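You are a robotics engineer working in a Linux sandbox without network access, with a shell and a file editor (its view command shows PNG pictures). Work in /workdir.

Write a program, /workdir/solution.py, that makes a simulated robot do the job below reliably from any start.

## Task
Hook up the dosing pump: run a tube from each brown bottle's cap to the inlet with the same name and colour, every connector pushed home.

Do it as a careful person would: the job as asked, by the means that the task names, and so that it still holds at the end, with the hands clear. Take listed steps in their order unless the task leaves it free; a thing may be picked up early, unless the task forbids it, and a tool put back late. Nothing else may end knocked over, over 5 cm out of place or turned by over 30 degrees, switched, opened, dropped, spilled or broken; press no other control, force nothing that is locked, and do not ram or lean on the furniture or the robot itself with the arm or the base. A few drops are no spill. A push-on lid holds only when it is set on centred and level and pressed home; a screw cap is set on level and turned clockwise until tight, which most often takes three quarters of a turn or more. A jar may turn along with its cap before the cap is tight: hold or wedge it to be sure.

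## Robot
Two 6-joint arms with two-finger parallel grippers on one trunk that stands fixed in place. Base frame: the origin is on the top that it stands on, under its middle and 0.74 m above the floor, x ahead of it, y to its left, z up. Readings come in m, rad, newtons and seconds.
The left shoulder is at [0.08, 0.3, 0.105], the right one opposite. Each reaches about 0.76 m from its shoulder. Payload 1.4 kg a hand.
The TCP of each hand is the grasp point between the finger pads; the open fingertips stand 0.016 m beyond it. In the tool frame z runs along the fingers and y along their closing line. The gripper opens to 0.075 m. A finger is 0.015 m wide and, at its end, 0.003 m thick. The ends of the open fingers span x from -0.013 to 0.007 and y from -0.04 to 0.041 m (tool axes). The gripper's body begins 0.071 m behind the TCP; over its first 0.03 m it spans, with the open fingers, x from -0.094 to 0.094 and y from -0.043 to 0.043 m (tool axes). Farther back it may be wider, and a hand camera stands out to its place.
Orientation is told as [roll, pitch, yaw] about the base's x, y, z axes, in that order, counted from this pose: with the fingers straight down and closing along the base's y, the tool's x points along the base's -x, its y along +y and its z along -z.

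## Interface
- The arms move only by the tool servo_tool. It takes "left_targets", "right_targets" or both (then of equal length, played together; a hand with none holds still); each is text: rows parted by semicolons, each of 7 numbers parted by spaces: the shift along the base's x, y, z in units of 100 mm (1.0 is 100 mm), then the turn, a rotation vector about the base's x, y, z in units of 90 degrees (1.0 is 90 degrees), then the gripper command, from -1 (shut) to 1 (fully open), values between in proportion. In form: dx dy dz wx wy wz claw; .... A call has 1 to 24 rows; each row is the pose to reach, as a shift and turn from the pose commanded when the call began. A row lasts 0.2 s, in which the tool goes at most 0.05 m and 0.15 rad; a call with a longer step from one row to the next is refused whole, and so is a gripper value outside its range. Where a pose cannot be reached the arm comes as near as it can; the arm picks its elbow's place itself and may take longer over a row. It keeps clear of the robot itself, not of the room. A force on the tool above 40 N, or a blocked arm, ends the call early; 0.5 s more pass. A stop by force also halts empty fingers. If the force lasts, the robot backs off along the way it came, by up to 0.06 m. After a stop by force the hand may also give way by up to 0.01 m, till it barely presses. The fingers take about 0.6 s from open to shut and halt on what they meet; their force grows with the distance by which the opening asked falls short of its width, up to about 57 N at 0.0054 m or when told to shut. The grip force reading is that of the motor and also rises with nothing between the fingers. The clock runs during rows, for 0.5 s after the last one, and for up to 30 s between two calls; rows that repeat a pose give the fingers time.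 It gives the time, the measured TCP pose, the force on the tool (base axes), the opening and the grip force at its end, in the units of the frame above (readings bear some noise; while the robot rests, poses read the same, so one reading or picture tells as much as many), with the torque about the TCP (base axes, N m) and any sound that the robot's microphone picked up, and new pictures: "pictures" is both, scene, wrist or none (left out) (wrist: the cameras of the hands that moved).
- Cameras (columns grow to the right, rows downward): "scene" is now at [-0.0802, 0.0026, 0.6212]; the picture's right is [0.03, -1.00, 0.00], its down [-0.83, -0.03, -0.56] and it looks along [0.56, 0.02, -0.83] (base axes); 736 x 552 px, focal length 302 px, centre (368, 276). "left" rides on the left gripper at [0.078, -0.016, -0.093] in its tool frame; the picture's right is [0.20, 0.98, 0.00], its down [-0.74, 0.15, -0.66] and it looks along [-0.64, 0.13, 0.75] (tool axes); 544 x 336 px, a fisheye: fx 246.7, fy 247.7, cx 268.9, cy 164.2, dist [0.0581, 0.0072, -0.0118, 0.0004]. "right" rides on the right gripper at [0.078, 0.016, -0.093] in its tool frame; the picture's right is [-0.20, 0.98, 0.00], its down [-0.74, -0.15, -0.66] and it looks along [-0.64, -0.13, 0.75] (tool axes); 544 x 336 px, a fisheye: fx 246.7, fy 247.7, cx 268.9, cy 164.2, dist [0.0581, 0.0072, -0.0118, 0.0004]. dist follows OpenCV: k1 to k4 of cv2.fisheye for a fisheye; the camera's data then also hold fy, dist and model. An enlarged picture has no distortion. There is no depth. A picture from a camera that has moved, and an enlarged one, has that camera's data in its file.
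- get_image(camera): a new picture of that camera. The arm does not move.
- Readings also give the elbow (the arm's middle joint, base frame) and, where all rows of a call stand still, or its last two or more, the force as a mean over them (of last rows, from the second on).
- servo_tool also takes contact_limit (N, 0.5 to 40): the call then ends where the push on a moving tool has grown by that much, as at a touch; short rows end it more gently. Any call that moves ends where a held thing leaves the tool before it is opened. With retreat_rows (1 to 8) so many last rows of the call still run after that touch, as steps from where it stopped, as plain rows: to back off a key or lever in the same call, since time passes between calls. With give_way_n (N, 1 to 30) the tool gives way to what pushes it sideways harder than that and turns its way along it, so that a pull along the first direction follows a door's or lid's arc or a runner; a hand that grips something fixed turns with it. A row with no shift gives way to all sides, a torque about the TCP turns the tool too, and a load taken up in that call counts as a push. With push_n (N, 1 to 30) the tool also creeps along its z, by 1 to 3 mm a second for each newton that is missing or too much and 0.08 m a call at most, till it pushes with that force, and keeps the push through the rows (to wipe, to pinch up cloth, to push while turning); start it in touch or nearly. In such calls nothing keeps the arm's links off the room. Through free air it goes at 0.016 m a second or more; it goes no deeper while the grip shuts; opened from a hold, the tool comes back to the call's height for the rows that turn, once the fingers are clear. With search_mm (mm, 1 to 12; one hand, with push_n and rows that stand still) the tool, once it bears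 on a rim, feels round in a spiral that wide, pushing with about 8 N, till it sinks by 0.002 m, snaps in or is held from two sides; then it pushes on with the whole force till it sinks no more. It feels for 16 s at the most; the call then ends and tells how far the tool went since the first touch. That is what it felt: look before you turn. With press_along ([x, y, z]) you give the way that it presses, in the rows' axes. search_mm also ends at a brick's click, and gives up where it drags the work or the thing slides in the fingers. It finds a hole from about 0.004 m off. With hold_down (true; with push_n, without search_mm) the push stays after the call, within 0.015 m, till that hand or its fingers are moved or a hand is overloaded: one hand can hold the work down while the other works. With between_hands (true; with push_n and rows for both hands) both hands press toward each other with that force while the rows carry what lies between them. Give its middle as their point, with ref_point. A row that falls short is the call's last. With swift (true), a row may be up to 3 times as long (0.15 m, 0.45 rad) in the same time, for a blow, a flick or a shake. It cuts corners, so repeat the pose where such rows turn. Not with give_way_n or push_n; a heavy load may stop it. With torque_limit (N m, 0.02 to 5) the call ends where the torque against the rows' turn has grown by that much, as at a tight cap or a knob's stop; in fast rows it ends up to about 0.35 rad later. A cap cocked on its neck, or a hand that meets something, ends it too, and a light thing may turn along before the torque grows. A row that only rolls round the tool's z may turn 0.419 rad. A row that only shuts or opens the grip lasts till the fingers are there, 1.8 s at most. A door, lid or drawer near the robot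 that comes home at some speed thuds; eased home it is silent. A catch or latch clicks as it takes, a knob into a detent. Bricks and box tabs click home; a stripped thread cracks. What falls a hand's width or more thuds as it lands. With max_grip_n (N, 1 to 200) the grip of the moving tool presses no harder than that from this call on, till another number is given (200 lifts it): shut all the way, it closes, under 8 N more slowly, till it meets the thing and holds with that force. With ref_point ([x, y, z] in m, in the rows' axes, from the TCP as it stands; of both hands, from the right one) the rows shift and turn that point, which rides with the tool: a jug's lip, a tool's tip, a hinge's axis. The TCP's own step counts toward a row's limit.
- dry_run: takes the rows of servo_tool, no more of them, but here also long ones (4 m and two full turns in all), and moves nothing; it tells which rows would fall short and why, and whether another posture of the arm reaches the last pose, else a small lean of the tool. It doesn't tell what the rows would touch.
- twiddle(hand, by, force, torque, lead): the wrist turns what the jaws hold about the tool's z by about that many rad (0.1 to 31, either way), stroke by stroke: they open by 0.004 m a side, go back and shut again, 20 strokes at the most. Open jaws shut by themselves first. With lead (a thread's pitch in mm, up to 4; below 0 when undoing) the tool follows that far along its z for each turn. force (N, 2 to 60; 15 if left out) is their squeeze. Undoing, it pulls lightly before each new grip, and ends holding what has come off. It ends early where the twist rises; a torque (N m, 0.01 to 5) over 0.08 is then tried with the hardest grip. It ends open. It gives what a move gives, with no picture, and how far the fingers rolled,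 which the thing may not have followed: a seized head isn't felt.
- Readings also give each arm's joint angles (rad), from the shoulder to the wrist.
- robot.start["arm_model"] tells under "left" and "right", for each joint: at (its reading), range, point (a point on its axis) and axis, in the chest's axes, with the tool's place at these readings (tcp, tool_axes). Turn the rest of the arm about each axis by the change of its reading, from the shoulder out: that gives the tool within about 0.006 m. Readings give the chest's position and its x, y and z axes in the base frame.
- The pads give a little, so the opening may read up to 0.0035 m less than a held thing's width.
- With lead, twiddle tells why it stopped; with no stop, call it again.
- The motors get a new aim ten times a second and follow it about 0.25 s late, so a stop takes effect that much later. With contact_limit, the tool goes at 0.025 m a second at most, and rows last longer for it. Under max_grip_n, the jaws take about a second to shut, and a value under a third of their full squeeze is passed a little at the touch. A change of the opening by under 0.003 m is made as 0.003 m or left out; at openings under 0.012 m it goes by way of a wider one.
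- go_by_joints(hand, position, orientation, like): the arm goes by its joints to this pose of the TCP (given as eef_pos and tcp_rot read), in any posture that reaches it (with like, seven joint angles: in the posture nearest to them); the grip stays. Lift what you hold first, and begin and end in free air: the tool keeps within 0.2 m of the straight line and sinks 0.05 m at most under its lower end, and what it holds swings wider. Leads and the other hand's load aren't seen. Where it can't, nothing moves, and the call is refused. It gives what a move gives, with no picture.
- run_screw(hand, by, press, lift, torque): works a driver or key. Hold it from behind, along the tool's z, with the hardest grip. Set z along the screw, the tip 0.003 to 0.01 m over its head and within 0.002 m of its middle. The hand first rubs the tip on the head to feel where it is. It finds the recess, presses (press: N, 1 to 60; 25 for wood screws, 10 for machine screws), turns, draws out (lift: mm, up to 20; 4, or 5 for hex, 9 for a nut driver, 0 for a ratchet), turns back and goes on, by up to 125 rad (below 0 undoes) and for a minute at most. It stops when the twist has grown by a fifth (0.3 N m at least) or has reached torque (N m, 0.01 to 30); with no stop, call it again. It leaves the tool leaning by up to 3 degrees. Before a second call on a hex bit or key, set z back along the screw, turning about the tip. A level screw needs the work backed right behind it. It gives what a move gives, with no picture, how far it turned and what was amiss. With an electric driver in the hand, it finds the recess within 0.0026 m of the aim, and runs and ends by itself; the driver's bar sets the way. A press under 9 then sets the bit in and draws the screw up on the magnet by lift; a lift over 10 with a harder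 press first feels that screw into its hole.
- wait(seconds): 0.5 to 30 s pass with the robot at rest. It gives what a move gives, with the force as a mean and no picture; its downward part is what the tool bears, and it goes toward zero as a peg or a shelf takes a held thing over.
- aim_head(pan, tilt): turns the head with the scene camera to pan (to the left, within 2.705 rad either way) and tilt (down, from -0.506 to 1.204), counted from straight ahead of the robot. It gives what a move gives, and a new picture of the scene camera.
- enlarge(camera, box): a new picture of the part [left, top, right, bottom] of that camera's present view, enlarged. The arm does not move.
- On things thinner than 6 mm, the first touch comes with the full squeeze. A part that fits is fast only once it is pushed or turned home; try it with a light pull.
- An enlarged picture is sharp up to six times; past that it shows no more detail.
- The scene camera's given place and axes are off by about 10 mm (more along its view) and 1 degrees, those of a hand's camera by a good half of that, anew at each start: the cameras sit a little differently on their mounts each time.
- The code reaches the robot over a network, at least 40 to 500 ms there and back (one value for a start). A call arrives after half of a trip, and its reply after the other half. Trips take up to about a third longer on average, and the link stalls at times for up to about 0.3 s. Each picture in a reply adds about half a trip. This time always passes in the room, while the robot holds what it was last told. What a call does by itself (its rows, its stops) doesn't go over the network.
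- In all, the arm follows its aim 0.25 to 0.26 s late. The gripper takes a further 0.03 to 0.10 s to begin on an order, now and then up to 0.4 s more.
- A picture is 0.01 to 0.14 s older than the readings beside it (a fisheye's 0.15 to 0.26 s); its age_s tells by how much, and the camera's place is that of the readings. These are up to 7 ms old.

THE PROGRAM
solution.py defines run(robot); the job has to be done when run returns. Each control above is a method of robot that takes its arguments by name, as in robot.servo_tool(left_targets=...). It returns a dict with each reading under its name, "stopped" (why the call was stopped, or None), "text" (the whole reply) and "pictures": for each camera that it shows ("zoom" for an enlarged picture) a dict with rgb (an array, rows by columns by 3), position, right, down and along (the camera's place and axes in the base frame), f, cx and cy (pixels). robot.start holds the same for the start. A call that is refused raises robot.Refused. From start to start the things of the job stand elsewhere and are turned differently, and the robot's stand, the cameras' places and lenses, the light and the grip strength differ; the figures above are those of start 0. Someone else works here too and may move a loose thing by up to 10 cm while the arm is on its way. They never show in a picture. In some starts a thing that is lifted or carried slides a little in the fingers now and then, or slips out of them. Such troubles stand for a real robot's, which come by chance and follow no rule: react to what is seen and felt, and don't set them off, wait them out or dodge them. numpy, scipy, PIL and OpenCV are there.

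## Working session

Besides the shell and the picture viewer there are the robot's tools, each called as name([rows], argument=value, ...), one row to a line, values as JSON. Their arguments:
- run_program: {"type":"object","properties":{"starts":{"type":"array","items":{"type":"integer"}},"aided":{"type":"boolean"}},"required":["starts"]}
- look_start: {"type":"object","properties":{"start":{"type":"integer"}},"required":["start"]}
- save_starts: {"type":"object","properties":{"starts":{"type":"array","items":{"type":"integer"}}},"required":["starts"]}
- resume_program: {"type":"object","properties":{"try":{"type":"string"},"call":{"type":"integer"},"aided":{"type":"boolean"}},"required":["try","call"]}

Start 0 reads:
time: 0.0
left_eef_pos: [0.3981, 0.2959, 0.126]
left_tcp_rot: [-0.007, 0.013, 0.004]
left_wrist_force: [0.2, -0.5, 0.0]
left_wrist_torque: [-0.01, 0.02, -0.01]
left_width: 0.075
left_finger_force: 0.0
left_joint angles: [0.007, 0.447, 0.0, 1.274, 1.433, 1.564, 0.01]
left_elbow: [0.1939, 0.299, 0.3429]
right_eef_pos: [0.3967, -0.2952, 0.1181]
right_tcp_rot: [0.009, 0.019, -0.002]
right_wrist_force: [0.8, 0.6, -0.6]
right_wrist_torque: [-0.01, -0.02, 0.0]
right_width: 0.075
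right_finger_force: 0.1
right_joint angles: [0.009, 0.443, 0.0, 1.314, 1.403, 1.562, 0.01]
right_elbow: [0.193, -0.299, 0.3439]
chest position: [0.0, -0.0001, 0.1049]
chest axes: [[1.0, 0.0, 0.0], [0.0, 1.0, 0.0], [0.0, 0.0, 1.0]]
head pan, tilt: [0.033, 0.974]
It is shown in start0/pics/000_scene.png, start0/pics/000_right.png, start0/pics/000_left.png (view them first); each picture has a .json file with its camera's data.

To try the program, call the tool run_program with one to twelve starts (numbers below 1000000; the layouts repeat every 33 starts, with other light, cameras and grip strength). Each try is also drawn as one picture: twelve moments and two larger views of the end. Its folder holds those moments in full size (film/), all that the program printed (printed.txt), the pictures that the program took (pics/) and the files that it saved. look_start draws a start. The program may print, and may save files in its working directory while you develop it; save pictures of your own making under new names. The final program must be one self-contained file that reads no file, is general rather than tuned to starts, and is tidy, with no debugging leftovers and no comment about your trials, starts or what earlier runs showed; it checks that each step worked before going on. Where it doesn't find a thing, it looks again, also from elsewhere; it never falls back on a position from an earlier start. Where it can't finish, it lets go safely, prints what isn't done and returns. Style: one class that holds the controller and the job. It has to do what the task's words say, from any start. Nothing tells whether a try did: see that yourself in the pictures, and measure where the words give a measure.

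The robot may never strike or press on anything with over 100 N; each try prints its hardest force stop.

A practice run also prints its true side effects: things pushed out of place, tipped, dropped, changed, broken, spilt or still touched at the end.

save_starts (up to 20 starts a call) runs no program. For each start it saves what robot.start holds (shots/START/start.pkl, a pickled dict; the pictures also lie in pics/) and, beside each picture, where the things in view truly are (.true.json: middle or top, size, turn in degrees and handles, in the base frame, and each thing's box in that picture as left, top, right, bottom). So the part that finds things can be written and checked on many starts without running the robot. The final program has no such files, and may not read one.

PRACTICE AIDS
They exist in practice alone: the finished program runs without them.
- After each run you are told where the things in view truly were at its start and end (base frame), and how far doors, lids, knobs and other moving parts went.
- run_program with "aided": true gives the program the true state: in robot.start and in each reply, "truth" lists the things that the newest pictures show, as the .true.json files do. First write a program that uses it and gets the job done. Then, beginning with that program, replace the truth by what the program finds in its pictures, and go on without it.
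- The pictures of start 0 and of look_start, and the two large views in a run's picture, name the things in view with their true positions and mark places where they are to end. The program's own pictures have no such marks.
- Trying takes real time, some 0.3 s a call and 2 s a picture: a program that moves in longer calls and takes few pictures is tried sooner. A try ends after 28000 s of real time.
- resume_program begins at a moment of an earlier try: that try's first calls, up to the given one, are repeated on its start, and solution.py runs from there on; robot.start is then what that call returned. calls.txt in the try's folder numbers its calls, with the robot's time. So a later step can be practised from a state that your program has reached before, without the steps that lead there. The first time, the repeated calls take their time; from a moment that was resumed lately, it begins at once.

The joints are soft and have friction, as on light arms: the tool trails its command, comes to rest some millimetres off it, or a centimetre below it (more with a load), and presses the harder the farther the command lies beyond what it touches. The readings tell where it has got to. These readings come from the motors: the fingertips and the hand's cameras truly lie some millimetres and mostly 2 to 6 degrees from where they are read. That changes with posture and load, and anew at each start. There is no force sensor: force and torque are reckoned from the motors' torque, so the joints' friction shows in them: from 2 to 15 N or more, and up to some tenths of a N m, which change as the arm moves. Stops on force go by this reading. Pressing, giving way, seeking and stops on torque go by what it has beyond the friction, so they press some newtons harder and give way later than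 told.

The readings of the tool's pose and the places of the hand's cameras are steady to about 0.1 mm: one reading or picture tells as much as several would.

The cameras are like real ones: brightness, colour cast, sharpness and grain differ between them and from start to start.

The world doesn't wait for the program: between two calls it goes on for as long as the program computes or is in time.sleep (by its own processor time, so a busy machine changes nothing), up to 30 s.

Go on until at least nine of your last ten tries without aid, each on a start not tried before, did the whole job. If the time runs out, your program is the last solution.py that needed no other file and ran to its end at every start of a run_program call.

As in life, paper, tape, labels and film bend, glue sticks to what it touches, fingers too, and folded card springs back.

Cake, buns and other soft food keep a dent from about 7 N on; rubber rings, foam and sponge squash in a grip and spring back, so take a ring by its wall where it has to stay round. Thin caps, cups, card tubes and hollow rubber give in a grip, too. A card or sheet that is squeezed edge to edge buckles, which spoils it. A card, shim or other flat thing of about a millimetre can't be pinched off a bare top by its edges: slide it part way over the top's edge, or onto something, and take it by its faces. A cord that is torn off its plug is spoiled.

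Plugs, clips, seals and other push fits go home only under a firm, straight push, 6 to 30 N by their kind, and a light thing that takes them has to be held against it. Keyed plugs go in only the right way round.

```bash
cd /workdir && ls -laR . | head -50 && cat start0/pics/*.json && nproc && free -g && python3 -c "import cv2, scipy, numpy, sys; print(cv2.__version__, scipy.__version__, numpy.__version__, sys.version)"
```

```text
.:
total 16
drwxr-xr-x  4 agent agent 4096 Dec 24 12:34 .
drwxr-xr-x 22 root  root  4096 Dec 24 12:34 ..
drwxr-xr-x  2 agent agent 4096 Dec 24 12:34 pics
drwxr-xr-x  3 agent agent 4096 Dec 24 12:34 start0

./pics:
total 8
drwxr-xr-x 2 agent agent 4096 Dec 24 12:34 .
drwxr-xr-x 4 agent agent 4096 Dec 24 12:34 ..

./start0:
total 12
drwxr-xr-x 3 agent agent 4096 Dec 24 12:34 .
drwxr-xr-x 4 agent agent 4096 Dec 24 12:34 ..
drwxr-xr-x 2 agent agent 4096 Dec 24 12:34 pics

./start0/pics:
total 1088
drwxr-xr-x 2 agent agent   4096 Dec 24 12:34 .
drwxr-xr-x 3 agent agent   4096 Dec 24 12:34 ..
-rw-r--r-- 1 agent agent    275 Jan  1  1970 000_left.json
-rw-r--r-- 1 agent agent 281266 Jan  1  1970 000_left.png
-rw-r--r-- 1 agent agent    274 Jan  1  1970 000_right.json
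-rw-r--r-- 1 agent agent 254867 Jan  1  1970 000_right.png
-rw-r--r-- 1 agent agent    199 Jan  1  1970 000_scene.json
-rw-r--r-- 1 agent agent 549664 Jan  1  1970 000_scene.png
{"position": [0.3222, 0.2796, 0.2209], "right": [-0.2049, 0.9788, -0.0051], "down": [0.7456, 0.1594, 0.6471], "along": [0.6341, 0.1288, -0.7624], "f": 246.7, "cx": 268.9, "cy": 164.2, "fy": 247.7, "dist": [0.0581, 0.0072, -0.0118, 0.0004], "model": "fisheye", "age_s": 0.184}{"position": [0.3209, -0.2796, 0.2132], "right": [0.2061, 0.9785, 0.0053], "down": [0.75, -0.1614, 0.6414], "along": [0.6285, -0.1282, -0.7672], "f": 246.7, "cx": 268.9, "cy": 164.2, "fy": 247.7, "dist": [0.0581, 0.0072, -0.0118, 0.0004], "model": "fisheye", "age_s": 0.234}{"position": [-0.0802, 0.0026, 0.6212], "right": [0.0325, -0.9995, 0.0], "down": [-0.8264, -0.0269, -0.5624], "along": [0.5621, 0.0183, -0.8269], "f": 301.9, "cx": 368.0, "cy": 276.0, "age_s": 0.052}2
               total        used        free      shared  buff/cache   available
Mem:               3           0           3           0           0           3
Swap:              0           0           0
4.12.0 1.16.1 2.3.5 3.13.15 (main, Aug  5 2026, 12:25:43) [GCC 15.3.0]
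```

View /workdir/start0/pics/000_scene.png

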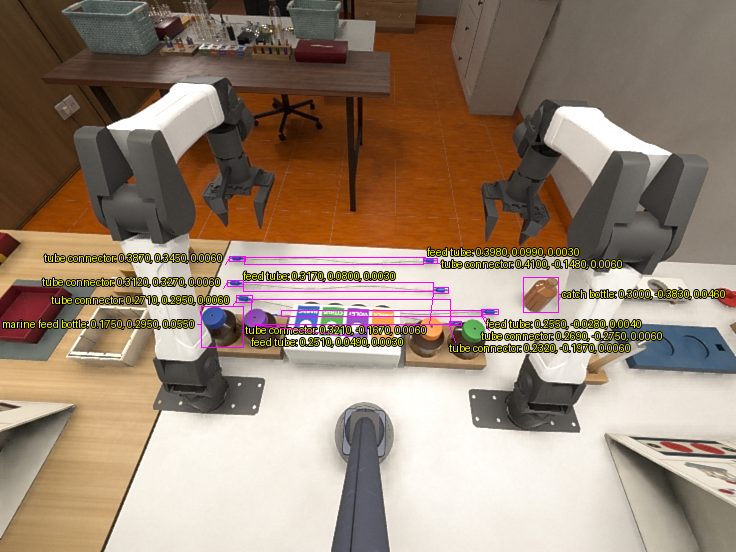

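View /workdir/start0/pics/000_left.png

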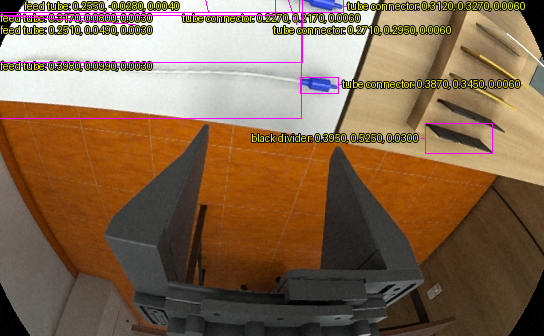

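View /workdir/start0/pics/000_right.png

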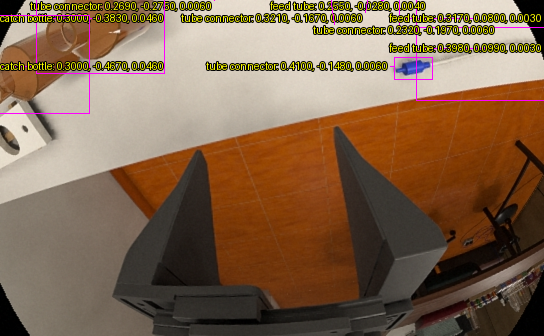

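save_starts(starts=[0,1,2,3,4,5,6,7,8,9,10,11,12,13,14,15,16,17,18,19])

```text
shots/0: start.pkl, pics/000_scene.true.json, pics/000_right.true.json, pics/000_left.true.json
shots/1: start.pkl, pics/000_scene.true.json, pics/000_right.true.json, pics/000_left.true.json
shots/2: start.pkl, pics/000_scene.true.json, pics/000_right.true.json, pics/000_left.true.json
shots/3: start.pkl, pics/000_scene.true.json, pics/000_right.true.json, pics/000_left.true.json
shots/4: start.pkl, pics/000_scene.true.json, pics/000_right.true.json, pics/000_left.true.json
shots/5: start.pkl, pics/000_scene.true.json, pics/000_right.true.json, pics/000_left.true.json
shots/6: start.pkl, pics/000_scene.true.json, pics/000_right.true.json, pics/000_left.true.json
shots/7: start.pkl, pics/000_scene.true.json, pics/000_right.true.json, pics/000_left.true.json
shots/8: start.pkl, pics/000_scene.true.json, pics/000_right.true.json, pics/000_left.true.json
shots/9: start.pkl, pics/000_scene.true.json, pics/000_right.true.json, pics/000_left.true.json
shots/10: start.pkl, pics/000_scene.true.json, pics/000_right.true.json, pics/000_left.true.json
shots/11: start.pkl, pics/000_scene.true.json, pics/000_right.true.json, pics/000_left.true.json
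shots/12: start.pkl, pics/000_scene.true.json, pics/000_right.true.json, pics/000_left.true.json
shots/13: start.pkl, pics/000_scene.true.json, pics/000_right.true.json, pics/000_left.true.json
shots/14: start.pkl, pics/000_scene.true.json, pics/000_right.true.json, pics/000_left.true.json
shots/15: start.pkl, pics/000_scene.true.json, pics/000_right.true.json, pics/000_left.true.json
shots/16: start.pkl, pics/000_scene.true.json, pics/000_right.true.json, pics/000_left.true.json
shots/17: start.pkl, pics/000_scene.true.json, pics/000_right.true.json, pics/000_left.true.json
shots/18: start.pkl, pics/000_scene.true.json, pics/000_right.true.json, pics/000_left.true.json
shots/19: start.pkl, pics/000_scene.true.json, pics/000_right.true.json, pics/000_left.true.json
```

look_start(start=1)

```text
time: 0.0
left_eef_pos: [0.3969, 0.2953, 0.1281]
left_tcp_rot: [-0.007, 0.016, 0.002]
left_wrist_force: [-0.3, 0.2, 0.8]
left_wrist_torque: [-0.01, 0.01, 0.02]
left_width: 0.075
left_finger_force: 0.2
left_joint angles: [0.009, 0.445, 0.0, 1.269, 1.443, 1.564, 0.01]
left_elbow: [0.194, 0.299, 0.3431]
right_eef_pos: [0.3949, -0.2953, 0.122]
right_tcp_rot: [0.009, 0.024, -0.002]
right_wrist_force: [0.6, -0.6, 0.4]
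right_wrist_torque: [-0.01, -0.02, 0.01]
right_width: 0.075
right_finger_force: 0.1
right_joint angles: [0.009, 0.445, 0.0, 1.297, 1.426, 1.562, 0.01]
right_elbow: [0.194, -0.299, 0.343]
chest position: [-0.0001, 0.0002, 0.1049]
chest axes: [[1.0, 0.0, 0.0], [0.0, 1.0, 0.0], [0.0, 0.0, 1.0]]
head pan, tilt: [-0.171, 0.916]
pictures: runs/002_start1/pics/000_scene.png, runs/002_start1/pics/000_right.png, runs/002_start1/pics/000_left.png
```

```bash
cd /workdir && ls shots/0 shots/0/pics && cat shots/0/pics/000_scene.true.json && python3 -c "
import pickle
d=pickle.load(open('shots/0/start.pkl','rb'))
for k,v in d.items():
    if k=='pictures':
        for c,p in v.items(): print(c,{a:(b if a!='rgb' else b.shape) for a,b in p.items()})
    else: print(k, repr(v))
"
```

```text
shots/0:
pics
start.pkl

shots/0/pics:
000_left.json
000_left.png
000_left.true.json
000_right.json
000_right.png
000_right.true.json
000_scene.json
000_scene.png
000_scene.true.json
{"time_s": 0.0, "things": [{"name": "feed tube", "centre": [0.398, 0.099, 0.003], "corners": [[0.388, 0.328, 0.006], [0.41, -0.131, 0.006], [0.41, -0.131, 0.006], [0.388, 0.328, 0.006]], "top_z": 0.006, "box": [244, 257, 423, 264]}, {"name": "tube connector", "centre": [0.41, -0.148, 0.006], "size": [0.012, 0.012, 0.036], "yaw": 3.0, "tilt": 90, "foot_top_z": [-0.002, 0.014], "box": [423, 258, 437, 263]}, {"name": "tube connector", "centre": [0.387, 0.345, 0.006], "size": [0.012, 0.012, 0.036], "yaw": -177.0, "tilt": 90, "foot_top_z": [-0.002, 0.014], "box": [229, 256, 245, 261]}, {"name": "feed tube", "centre": [0.255, -0.028, 0.004], "corners": [[0.23, 0.2, 0.006], [0.268, -0.258, 0.006], [0.268, -0.258, 0.006], [0.23, 0.2, 0.006]], "top_z": 0.006, "box": [281, 310, 482, 316]}, {"name": "tube connector", "centre": [0.269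, -0.275, 0.006], "size": [0.012, 0.012, 0.036], "yaw": 2.0, "tilt": 90, "foot_top_z": [-0.002, 0.014], "box": [481, 309, 498, 314]}, {"name": "tube connector", "centre": [0.227, 0.217, 0.006], "size": [0.012, 0.012, 0.036], "yaw": -170.0, "tilt": 88, "foot_top_z": [-0.003, 0.015]}, {"name": "feed tube", "centre": [0.317, 0.08, 0.003], "corners": [[0.313, 0.31, 0.006], [0.321, -0.15, 0.006], [0.321, -0.15, 0.006], [0.313, 0.31, 0.006]], "top_z": 0.006, "box": [243, 282, 433, 291]}, {"name": "tube connector", "centre": [0.321, -0.167, 0.006], "size": [0.012, 0.012, 0.036], "yaw": 1.0, "tilt": 90, "foot_top_z": [-0.002, 0.014], "box": [433, 287, 448, 293]}, {"name": "tube connector", "centre": [0.312, 0.327, 0.006], "size": [0.012, 0.012, 0.036], "yaw": -179.0, "tilt": 90, "foot_top_z": [-0.002, 0.014], "box": [227, 280, 243, 286]}, {"name": "feed tube", "centre": [0.251, 0.049, 0.003], "corners": [[0.234, -0.18, 0.006], [0.234, -0.18, 0.006], [0.27, 0.278, 0.006], [0.27, 0.278, 0.006]], "top_z": 0.006, "box": [251, 299, 450, 324]}, {"name": "tube connector", "centre": [0.232, -0.197, 0.006], "size": [0.012, 0.012, 0.036], "yaw": -5.0, "tilt": 90, "foot_top_z": [-0.002, 0.014], "box": [449, 321, 461, 325]}, {"name": "tube connector", "centre": [0.271, 0.295, 0.006], "size": [0.012, 0.012, 0.036], "yaw": 176.0, "tilt": 90, "foot_top_z": [-0.002, 0.014], "box": [236, 295, 252, 302]}, {"name": "catch bottle", "centre": [0.3, -0.383, 0.046], "size": [0.048, 0.048, 0.092], "yaw": 90.0, "tilt": 0, "foot_top_z": [0.0, 0.092], "box": [523, 277, 558, 312]}, {"name": "catch bottle", "centre": [0.3, -0.467, 0.046], "size": [0.048, 0.048, 0.092], "yaw": 90.0, "tilt": 0, "foot_top_z": [0.0, 0.092]}, {"name": "marine feed bottle", "centre": [0.175, 0.295, 0.055], "size": [0.064, 0.064,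 0.098], "yaw": 90.0, "tilt": 0, "foot_top_z": [0.006, 0.104], "box": [201, 306, 243, 347]}, {"name": "black divider", "centre": [0.395, 0.525, 0.03], "size": [0.102, 0.002, 0.036], "yaw": 90.0, "tilt": 0, "foot_top_z": [0.012, 0.048]}]}stopped None
text 'time: 0.0\nleft_eef_pos: [0.3981, 0.2959, 0.126]\nleft_tcp_rot: [-0.007, 0.013, 0.004]\nleft_wrist_force: [0.2, -0.5, 0.0]\nleft_wrist_torque: [-0.01, 0.02, -0.01]\nleft_width: 0.075\nleft_finger_force: 0.0\nleft_joint angles: [0.007, 0.447, 0.0, 1.274, 1.433, 1.564, 0.01]\nleft_elbow: [0.1939, 0.299, 0.3429]\nright_eef_pos: [0.3967, -0.2952, 0.1181]\nright_tcp_rot: [0.009, 0.019, -0.002]\nright_wrist_force: [0.8, 0.6, -0.6]\nright_wrist_torque: [-0.01, -0.02, 0.0]\nright_width: 0.075\nright_finger_force: 0.1\nright_joint angles: [0.009, 0.443, 0.0, 1.314, 1.403, 1.562, 0.01]\nright_elbow: [0.193, -0.299, 0.3439]\nchest position: [0.0, -0.0001, 0.1049]\nchest axes: [[1.0, 0.0, 0.0], [0.0, 1.0, 0.0], [0.0, 0.0, 1.0]]\nhead pan, tilt: [0.033, 0.974]'
time 0.0
left_eef_pos [0.3981, 0.2959, 0.126]
left_tcp_rot [-0.007, 0.013, 0.004]
left_wrist_force [0.2, -0.5, 0.0]
left_wrist_torque [-0.01, 0.02, -0.01]
left_width 0.075
left_finger_force 0.0
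left_joint angles [0.007, 0.447, 0.0, 1.274, 1.433, 1.564, 0.01]
left_elbow [0.1939, 0.299, 0.3429]
right_eef_pos [0.3967, -0.2952, 0.1181]
right_tcp_rot [0.009, 0.019, -0.002]
right_wrist_force [0.8, 0.6, -0.6]
right_wrist_torque [-0.01, -0.02, 0.0]
right_width 0.075
right_finger_force 0.1
right_joint angles [0.009, 0.443, 0.0, 1.314, 1.403, 1.562, 0.01]
right_elbow [0.193, -0.299, 0.3439]
chest position [0.0, -0.0001, 0.1049]
chest axes [[1.0, 0.0, 0.0], [0.0, 1.0, 0.0], [0.0, 0.0, 1.0]]
head pan, tilt [0.033, 0.974]
scene {'position': array([-0.0802,  0.0026,  0.6212]), 'right': array([ 0.0325, -0.9995,  0.    ]), 'down': array([-0.8264, -0.0269, -0.5624]), 'along': array([ 0.5621,  0.0183, -0.8269]), 'f': 301.9, 'cx': 368.0, 'cy': 276.0, 'age_s': 0.052, 'rgb': (552, 736, 3)}
right {'position': array([ 0.3209, -0.2796,  0.2132]), 'right': array([0.2061, 0.9785, 0.0053]), 'down': array([ 0.75  , -0.1614,  0.6414]), 'along': array([ 0.6285, -0.1282, -0.7672]), 'f': 246.7, 'cx': 268.9, 'cy': 164.2, 'fy': 247.7, 'dist': array([ 0.0581,  0.0072, -0.0118,  0.0004]), 'model': 'fisheye', 'age_s': 0.234, 'rgb': (336, 544, 3)}
left {'position': array([0.3222, 0.2796, 0.2209]), 'right': array([-0.2049,  0.9788, -0.0051]), 'down': array([0.7456, 0.1594, 0.6471]), 'along': array([ 0.6341,  0.1288, -0.7624]), 'f': 246.7, 'cx': 268.9, 'cy': 164.2, 'fy': 247.7, 'dist': array([ 0.0581,  0.0072, -0.0118,  0.0004]), 'model': 'fisheye', 'age_s': 0.184, 'rgb': (336, 544, 3)}
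arm_model {'left': {'at': [0.00716, 0.44646, 0.0, 1.27392, 1.43274, 1.56329, 0.0103], 'range': [[-2.58309, 3.01942], [-1.53589, 2.05949], [0.0, 0.0], [0.03491, 3.05433], [-1.53589, 1.53589], [0.03491, 3.10669], [-2.05949, 2.05949]], 'point': [[0.06, 0.3, -0.0409], [0.08, 0.2998, 0.0], [0.08, 0.2998, 0.0], [0.194, 0.299, 0.2382], [0.4452, 0.2972, 0.261], [0.4838, 0.2969, 0.1866], [0.4439, 0.297, 0.1517]], 'axis': [[0.0, 0.0, -1.0], [0.0072, 1.0, 0.0], [0.0, 0.0, 0.0], [0.0072, 1.0, 0.0], [0.0072, 1.0, 0.0], [0.9999, -0.0072, -0.0114], [0.0115, 0.0074, 0.9999]], 'slides': [False, False, False, False, False, False, False], 'tcp': [0.3984, 0.2959, 0.0212], 'tool_axes': [[-0.9999, -0.003, 0.0115], [-0.0031, 1.0, -0.0074], [-0.0115, -0.0074, -0.9999]]}, 'right': {'at': [0.00803, 0.44296, 0.0, 1.31353, 1.40359, 1.56155, 0.00995], 'range': [[-2.58309, 3.01942], [-1.53589, 2.05949], [0.0, 0.0], [0.03491, 3.05433], [-1.53589, 1.53589], [0.03491, 3.10669], [-2.05949, 2.05949]], 'point': [[0.06, -0.3, -0.0409], [0.08, -0.2998, 0.0], [0.08, -0.2998, 0.0], [0.1931, -0.2989, 0.2386], [0.445, -0.2969, 0.2523], [0.4831, -0.2966, 0.1776], [0.443, -0.2966, 0.143]], 'axis': [[0.0, 0.0, 1.0], [-0.0081, 1.0, 0.0], [0.0, 0.0, 0.0], [-0.0081, 1.0, 0.0], [-0.0081, 1.0, 0.0], [-0.9998, -0.0081, 0.0184], [-0.0185, 0.0092, -0.9998]], 'slides': [False, False, False, False, False, False, False], 'tcp': [0.3966, -0.2953, 0.0129], 'tool_axes': [[-0.9998, 0.0018, 0.0185], [0.002, 1.0, 0.0091], [-0.0185, 0.0092, -0.9998]]}}
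```

View /workdir/runs/002_start1/pics/000_scene.png

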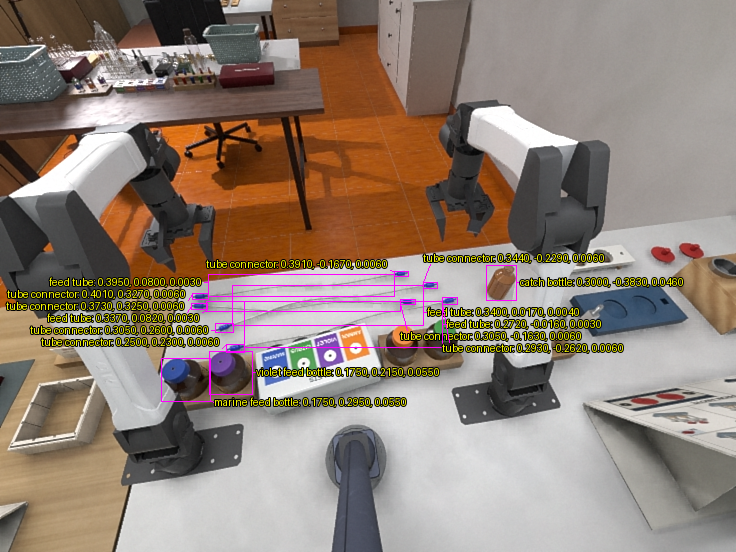

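save_starts(starts=[20,21,22,23,24,25,26,27,28,29,30,31,32])

```text
shots/20: start.pkl, pics/000_scene.true.json, pics/000_right.true.json, pics/000_left.true.json
shots/21: start.pkl, pics/000_scene.true.json, pics/000_right.true.json, pics/000_left.true.json
shots/22: start.pkl, pics/000_scene.true.json, pics/000_right.true.json, pics/000_left.true.json
shots/23: start.pkl, pics/000_scene.true.json, pics/000_right.true.json, pics/000_left.true.json
shots/24: start.pkl, pics/000_scene.true.json, pics/000_right.true.json, pics/000_left.true.json
shots/25: start.pkl, pics/000_scene.true.json, pics/000_right.true.json, pics/000_left.true.json
shots/26: start.pkl, pics/000_scene.true.json, pics/000_right.true.json, pics/000_left.true.json
shots/27: start.pkl, pics/000_scene.true.json, pics/000_right.true.json, pics/000_left.true.json
shots/28: start.pkl, pics/000_scene.true.json, pics/000_right.true.json, pics/000_left.true.json
shots/29: start.pkl, pics/000_scene.true.json, pics/000_right.true.json, pics/000_left.true.json
shots/30: start.pkl, pics/000_scene.true.json, pics/000_right.true.json, pics/000_left.true.json
shots/31: start.pkl, pics/000_scene.true.json, pics/000_right.true.json, pics/000_left.true.json
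shots/32: start.pkl, pics/000_scene.true.json, pics/000_right.true.json, pics/000_left.true.json
```

```bash
cd /workdir && mkdir -p v && cat > mont.py <<'E'
import pickle, cv2, numpy as np
for g in range(3):
    ims=[]
    for s in range(g*12,min(33,g*12+12)):
        d=pickle.load(open(f'shots/{s}/start.pkl','rb'))
        im=d['pictures']['scene']['rgb'][170:470,60:660,::-1].copy()
        cv2.putText(im,str(s),(5,25),0,0.9,(0,0,255),2)
        ims.append(im)
    while len(ims)<12: ims.append(np.zeros_like(ims[0]))
    cv2.imwrite(f'v/m{g}.png',np.vstack([np.hstack(ims[i*3:i*3+3]) for i in range(4)]))
E
python3 mont.py; python3 - <<'E'
import json,collections
names=collections.defaultdict(list)
for s in range(33):
    for c in ['scene','left','right']:
        for t in json.load(open(f'shots/{s}/pics/000_{c}.true.json'))['things']:
            names[t['name']].append((s,t))
for n,l in names.items():
    print(n,len(l))
    if 'tube' not in n:
        for k in sorted(set((tuple(t['centre']),tuple(t.get('size',[])),t.get('yaw')) for s,t in l))[:12]: print('   ',k)
E
```

```text
feed tube 396
tube connector 780
catch bottle 198
    ((0.3, -0.467, 0.046), (0.048, 0.048, 0.092), 90.0)
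    ((0.3, -0.383, 0.046), (0.048, 0.048, 0.092), 90.0)
    ((0.35, -0.467, 0.046), (0.048, 0.048, 0.092), 90.0)
    ((0.35, -0.383, 0.046), (0.048, 0.048, 0.092), 90.0)
marine feed bottle 99
    ((0.175, 0.295, 0.055), (0.064, 0.064, 0.098), 90.0)
    ((0.225, 0.295, 0.055), (0.064, 0.064, 0.098), 90.0)
black divider 36
    ((0.395, 0.525, 0.03), (0.102, 0.002, 0.036), 90.0)
violet feed bottle 60
    ((0.175, 0.215, 0.055), (0.064, 0.064, 0.098), 90.0)
    ((0.225, 0.215, 0.055), (0.064, 0.064, 0.098), 90.0)
thumb nut 15
    ((0.185, -0.385, 0.033), (0.025, 0.025, 0.013), 90.0)
```

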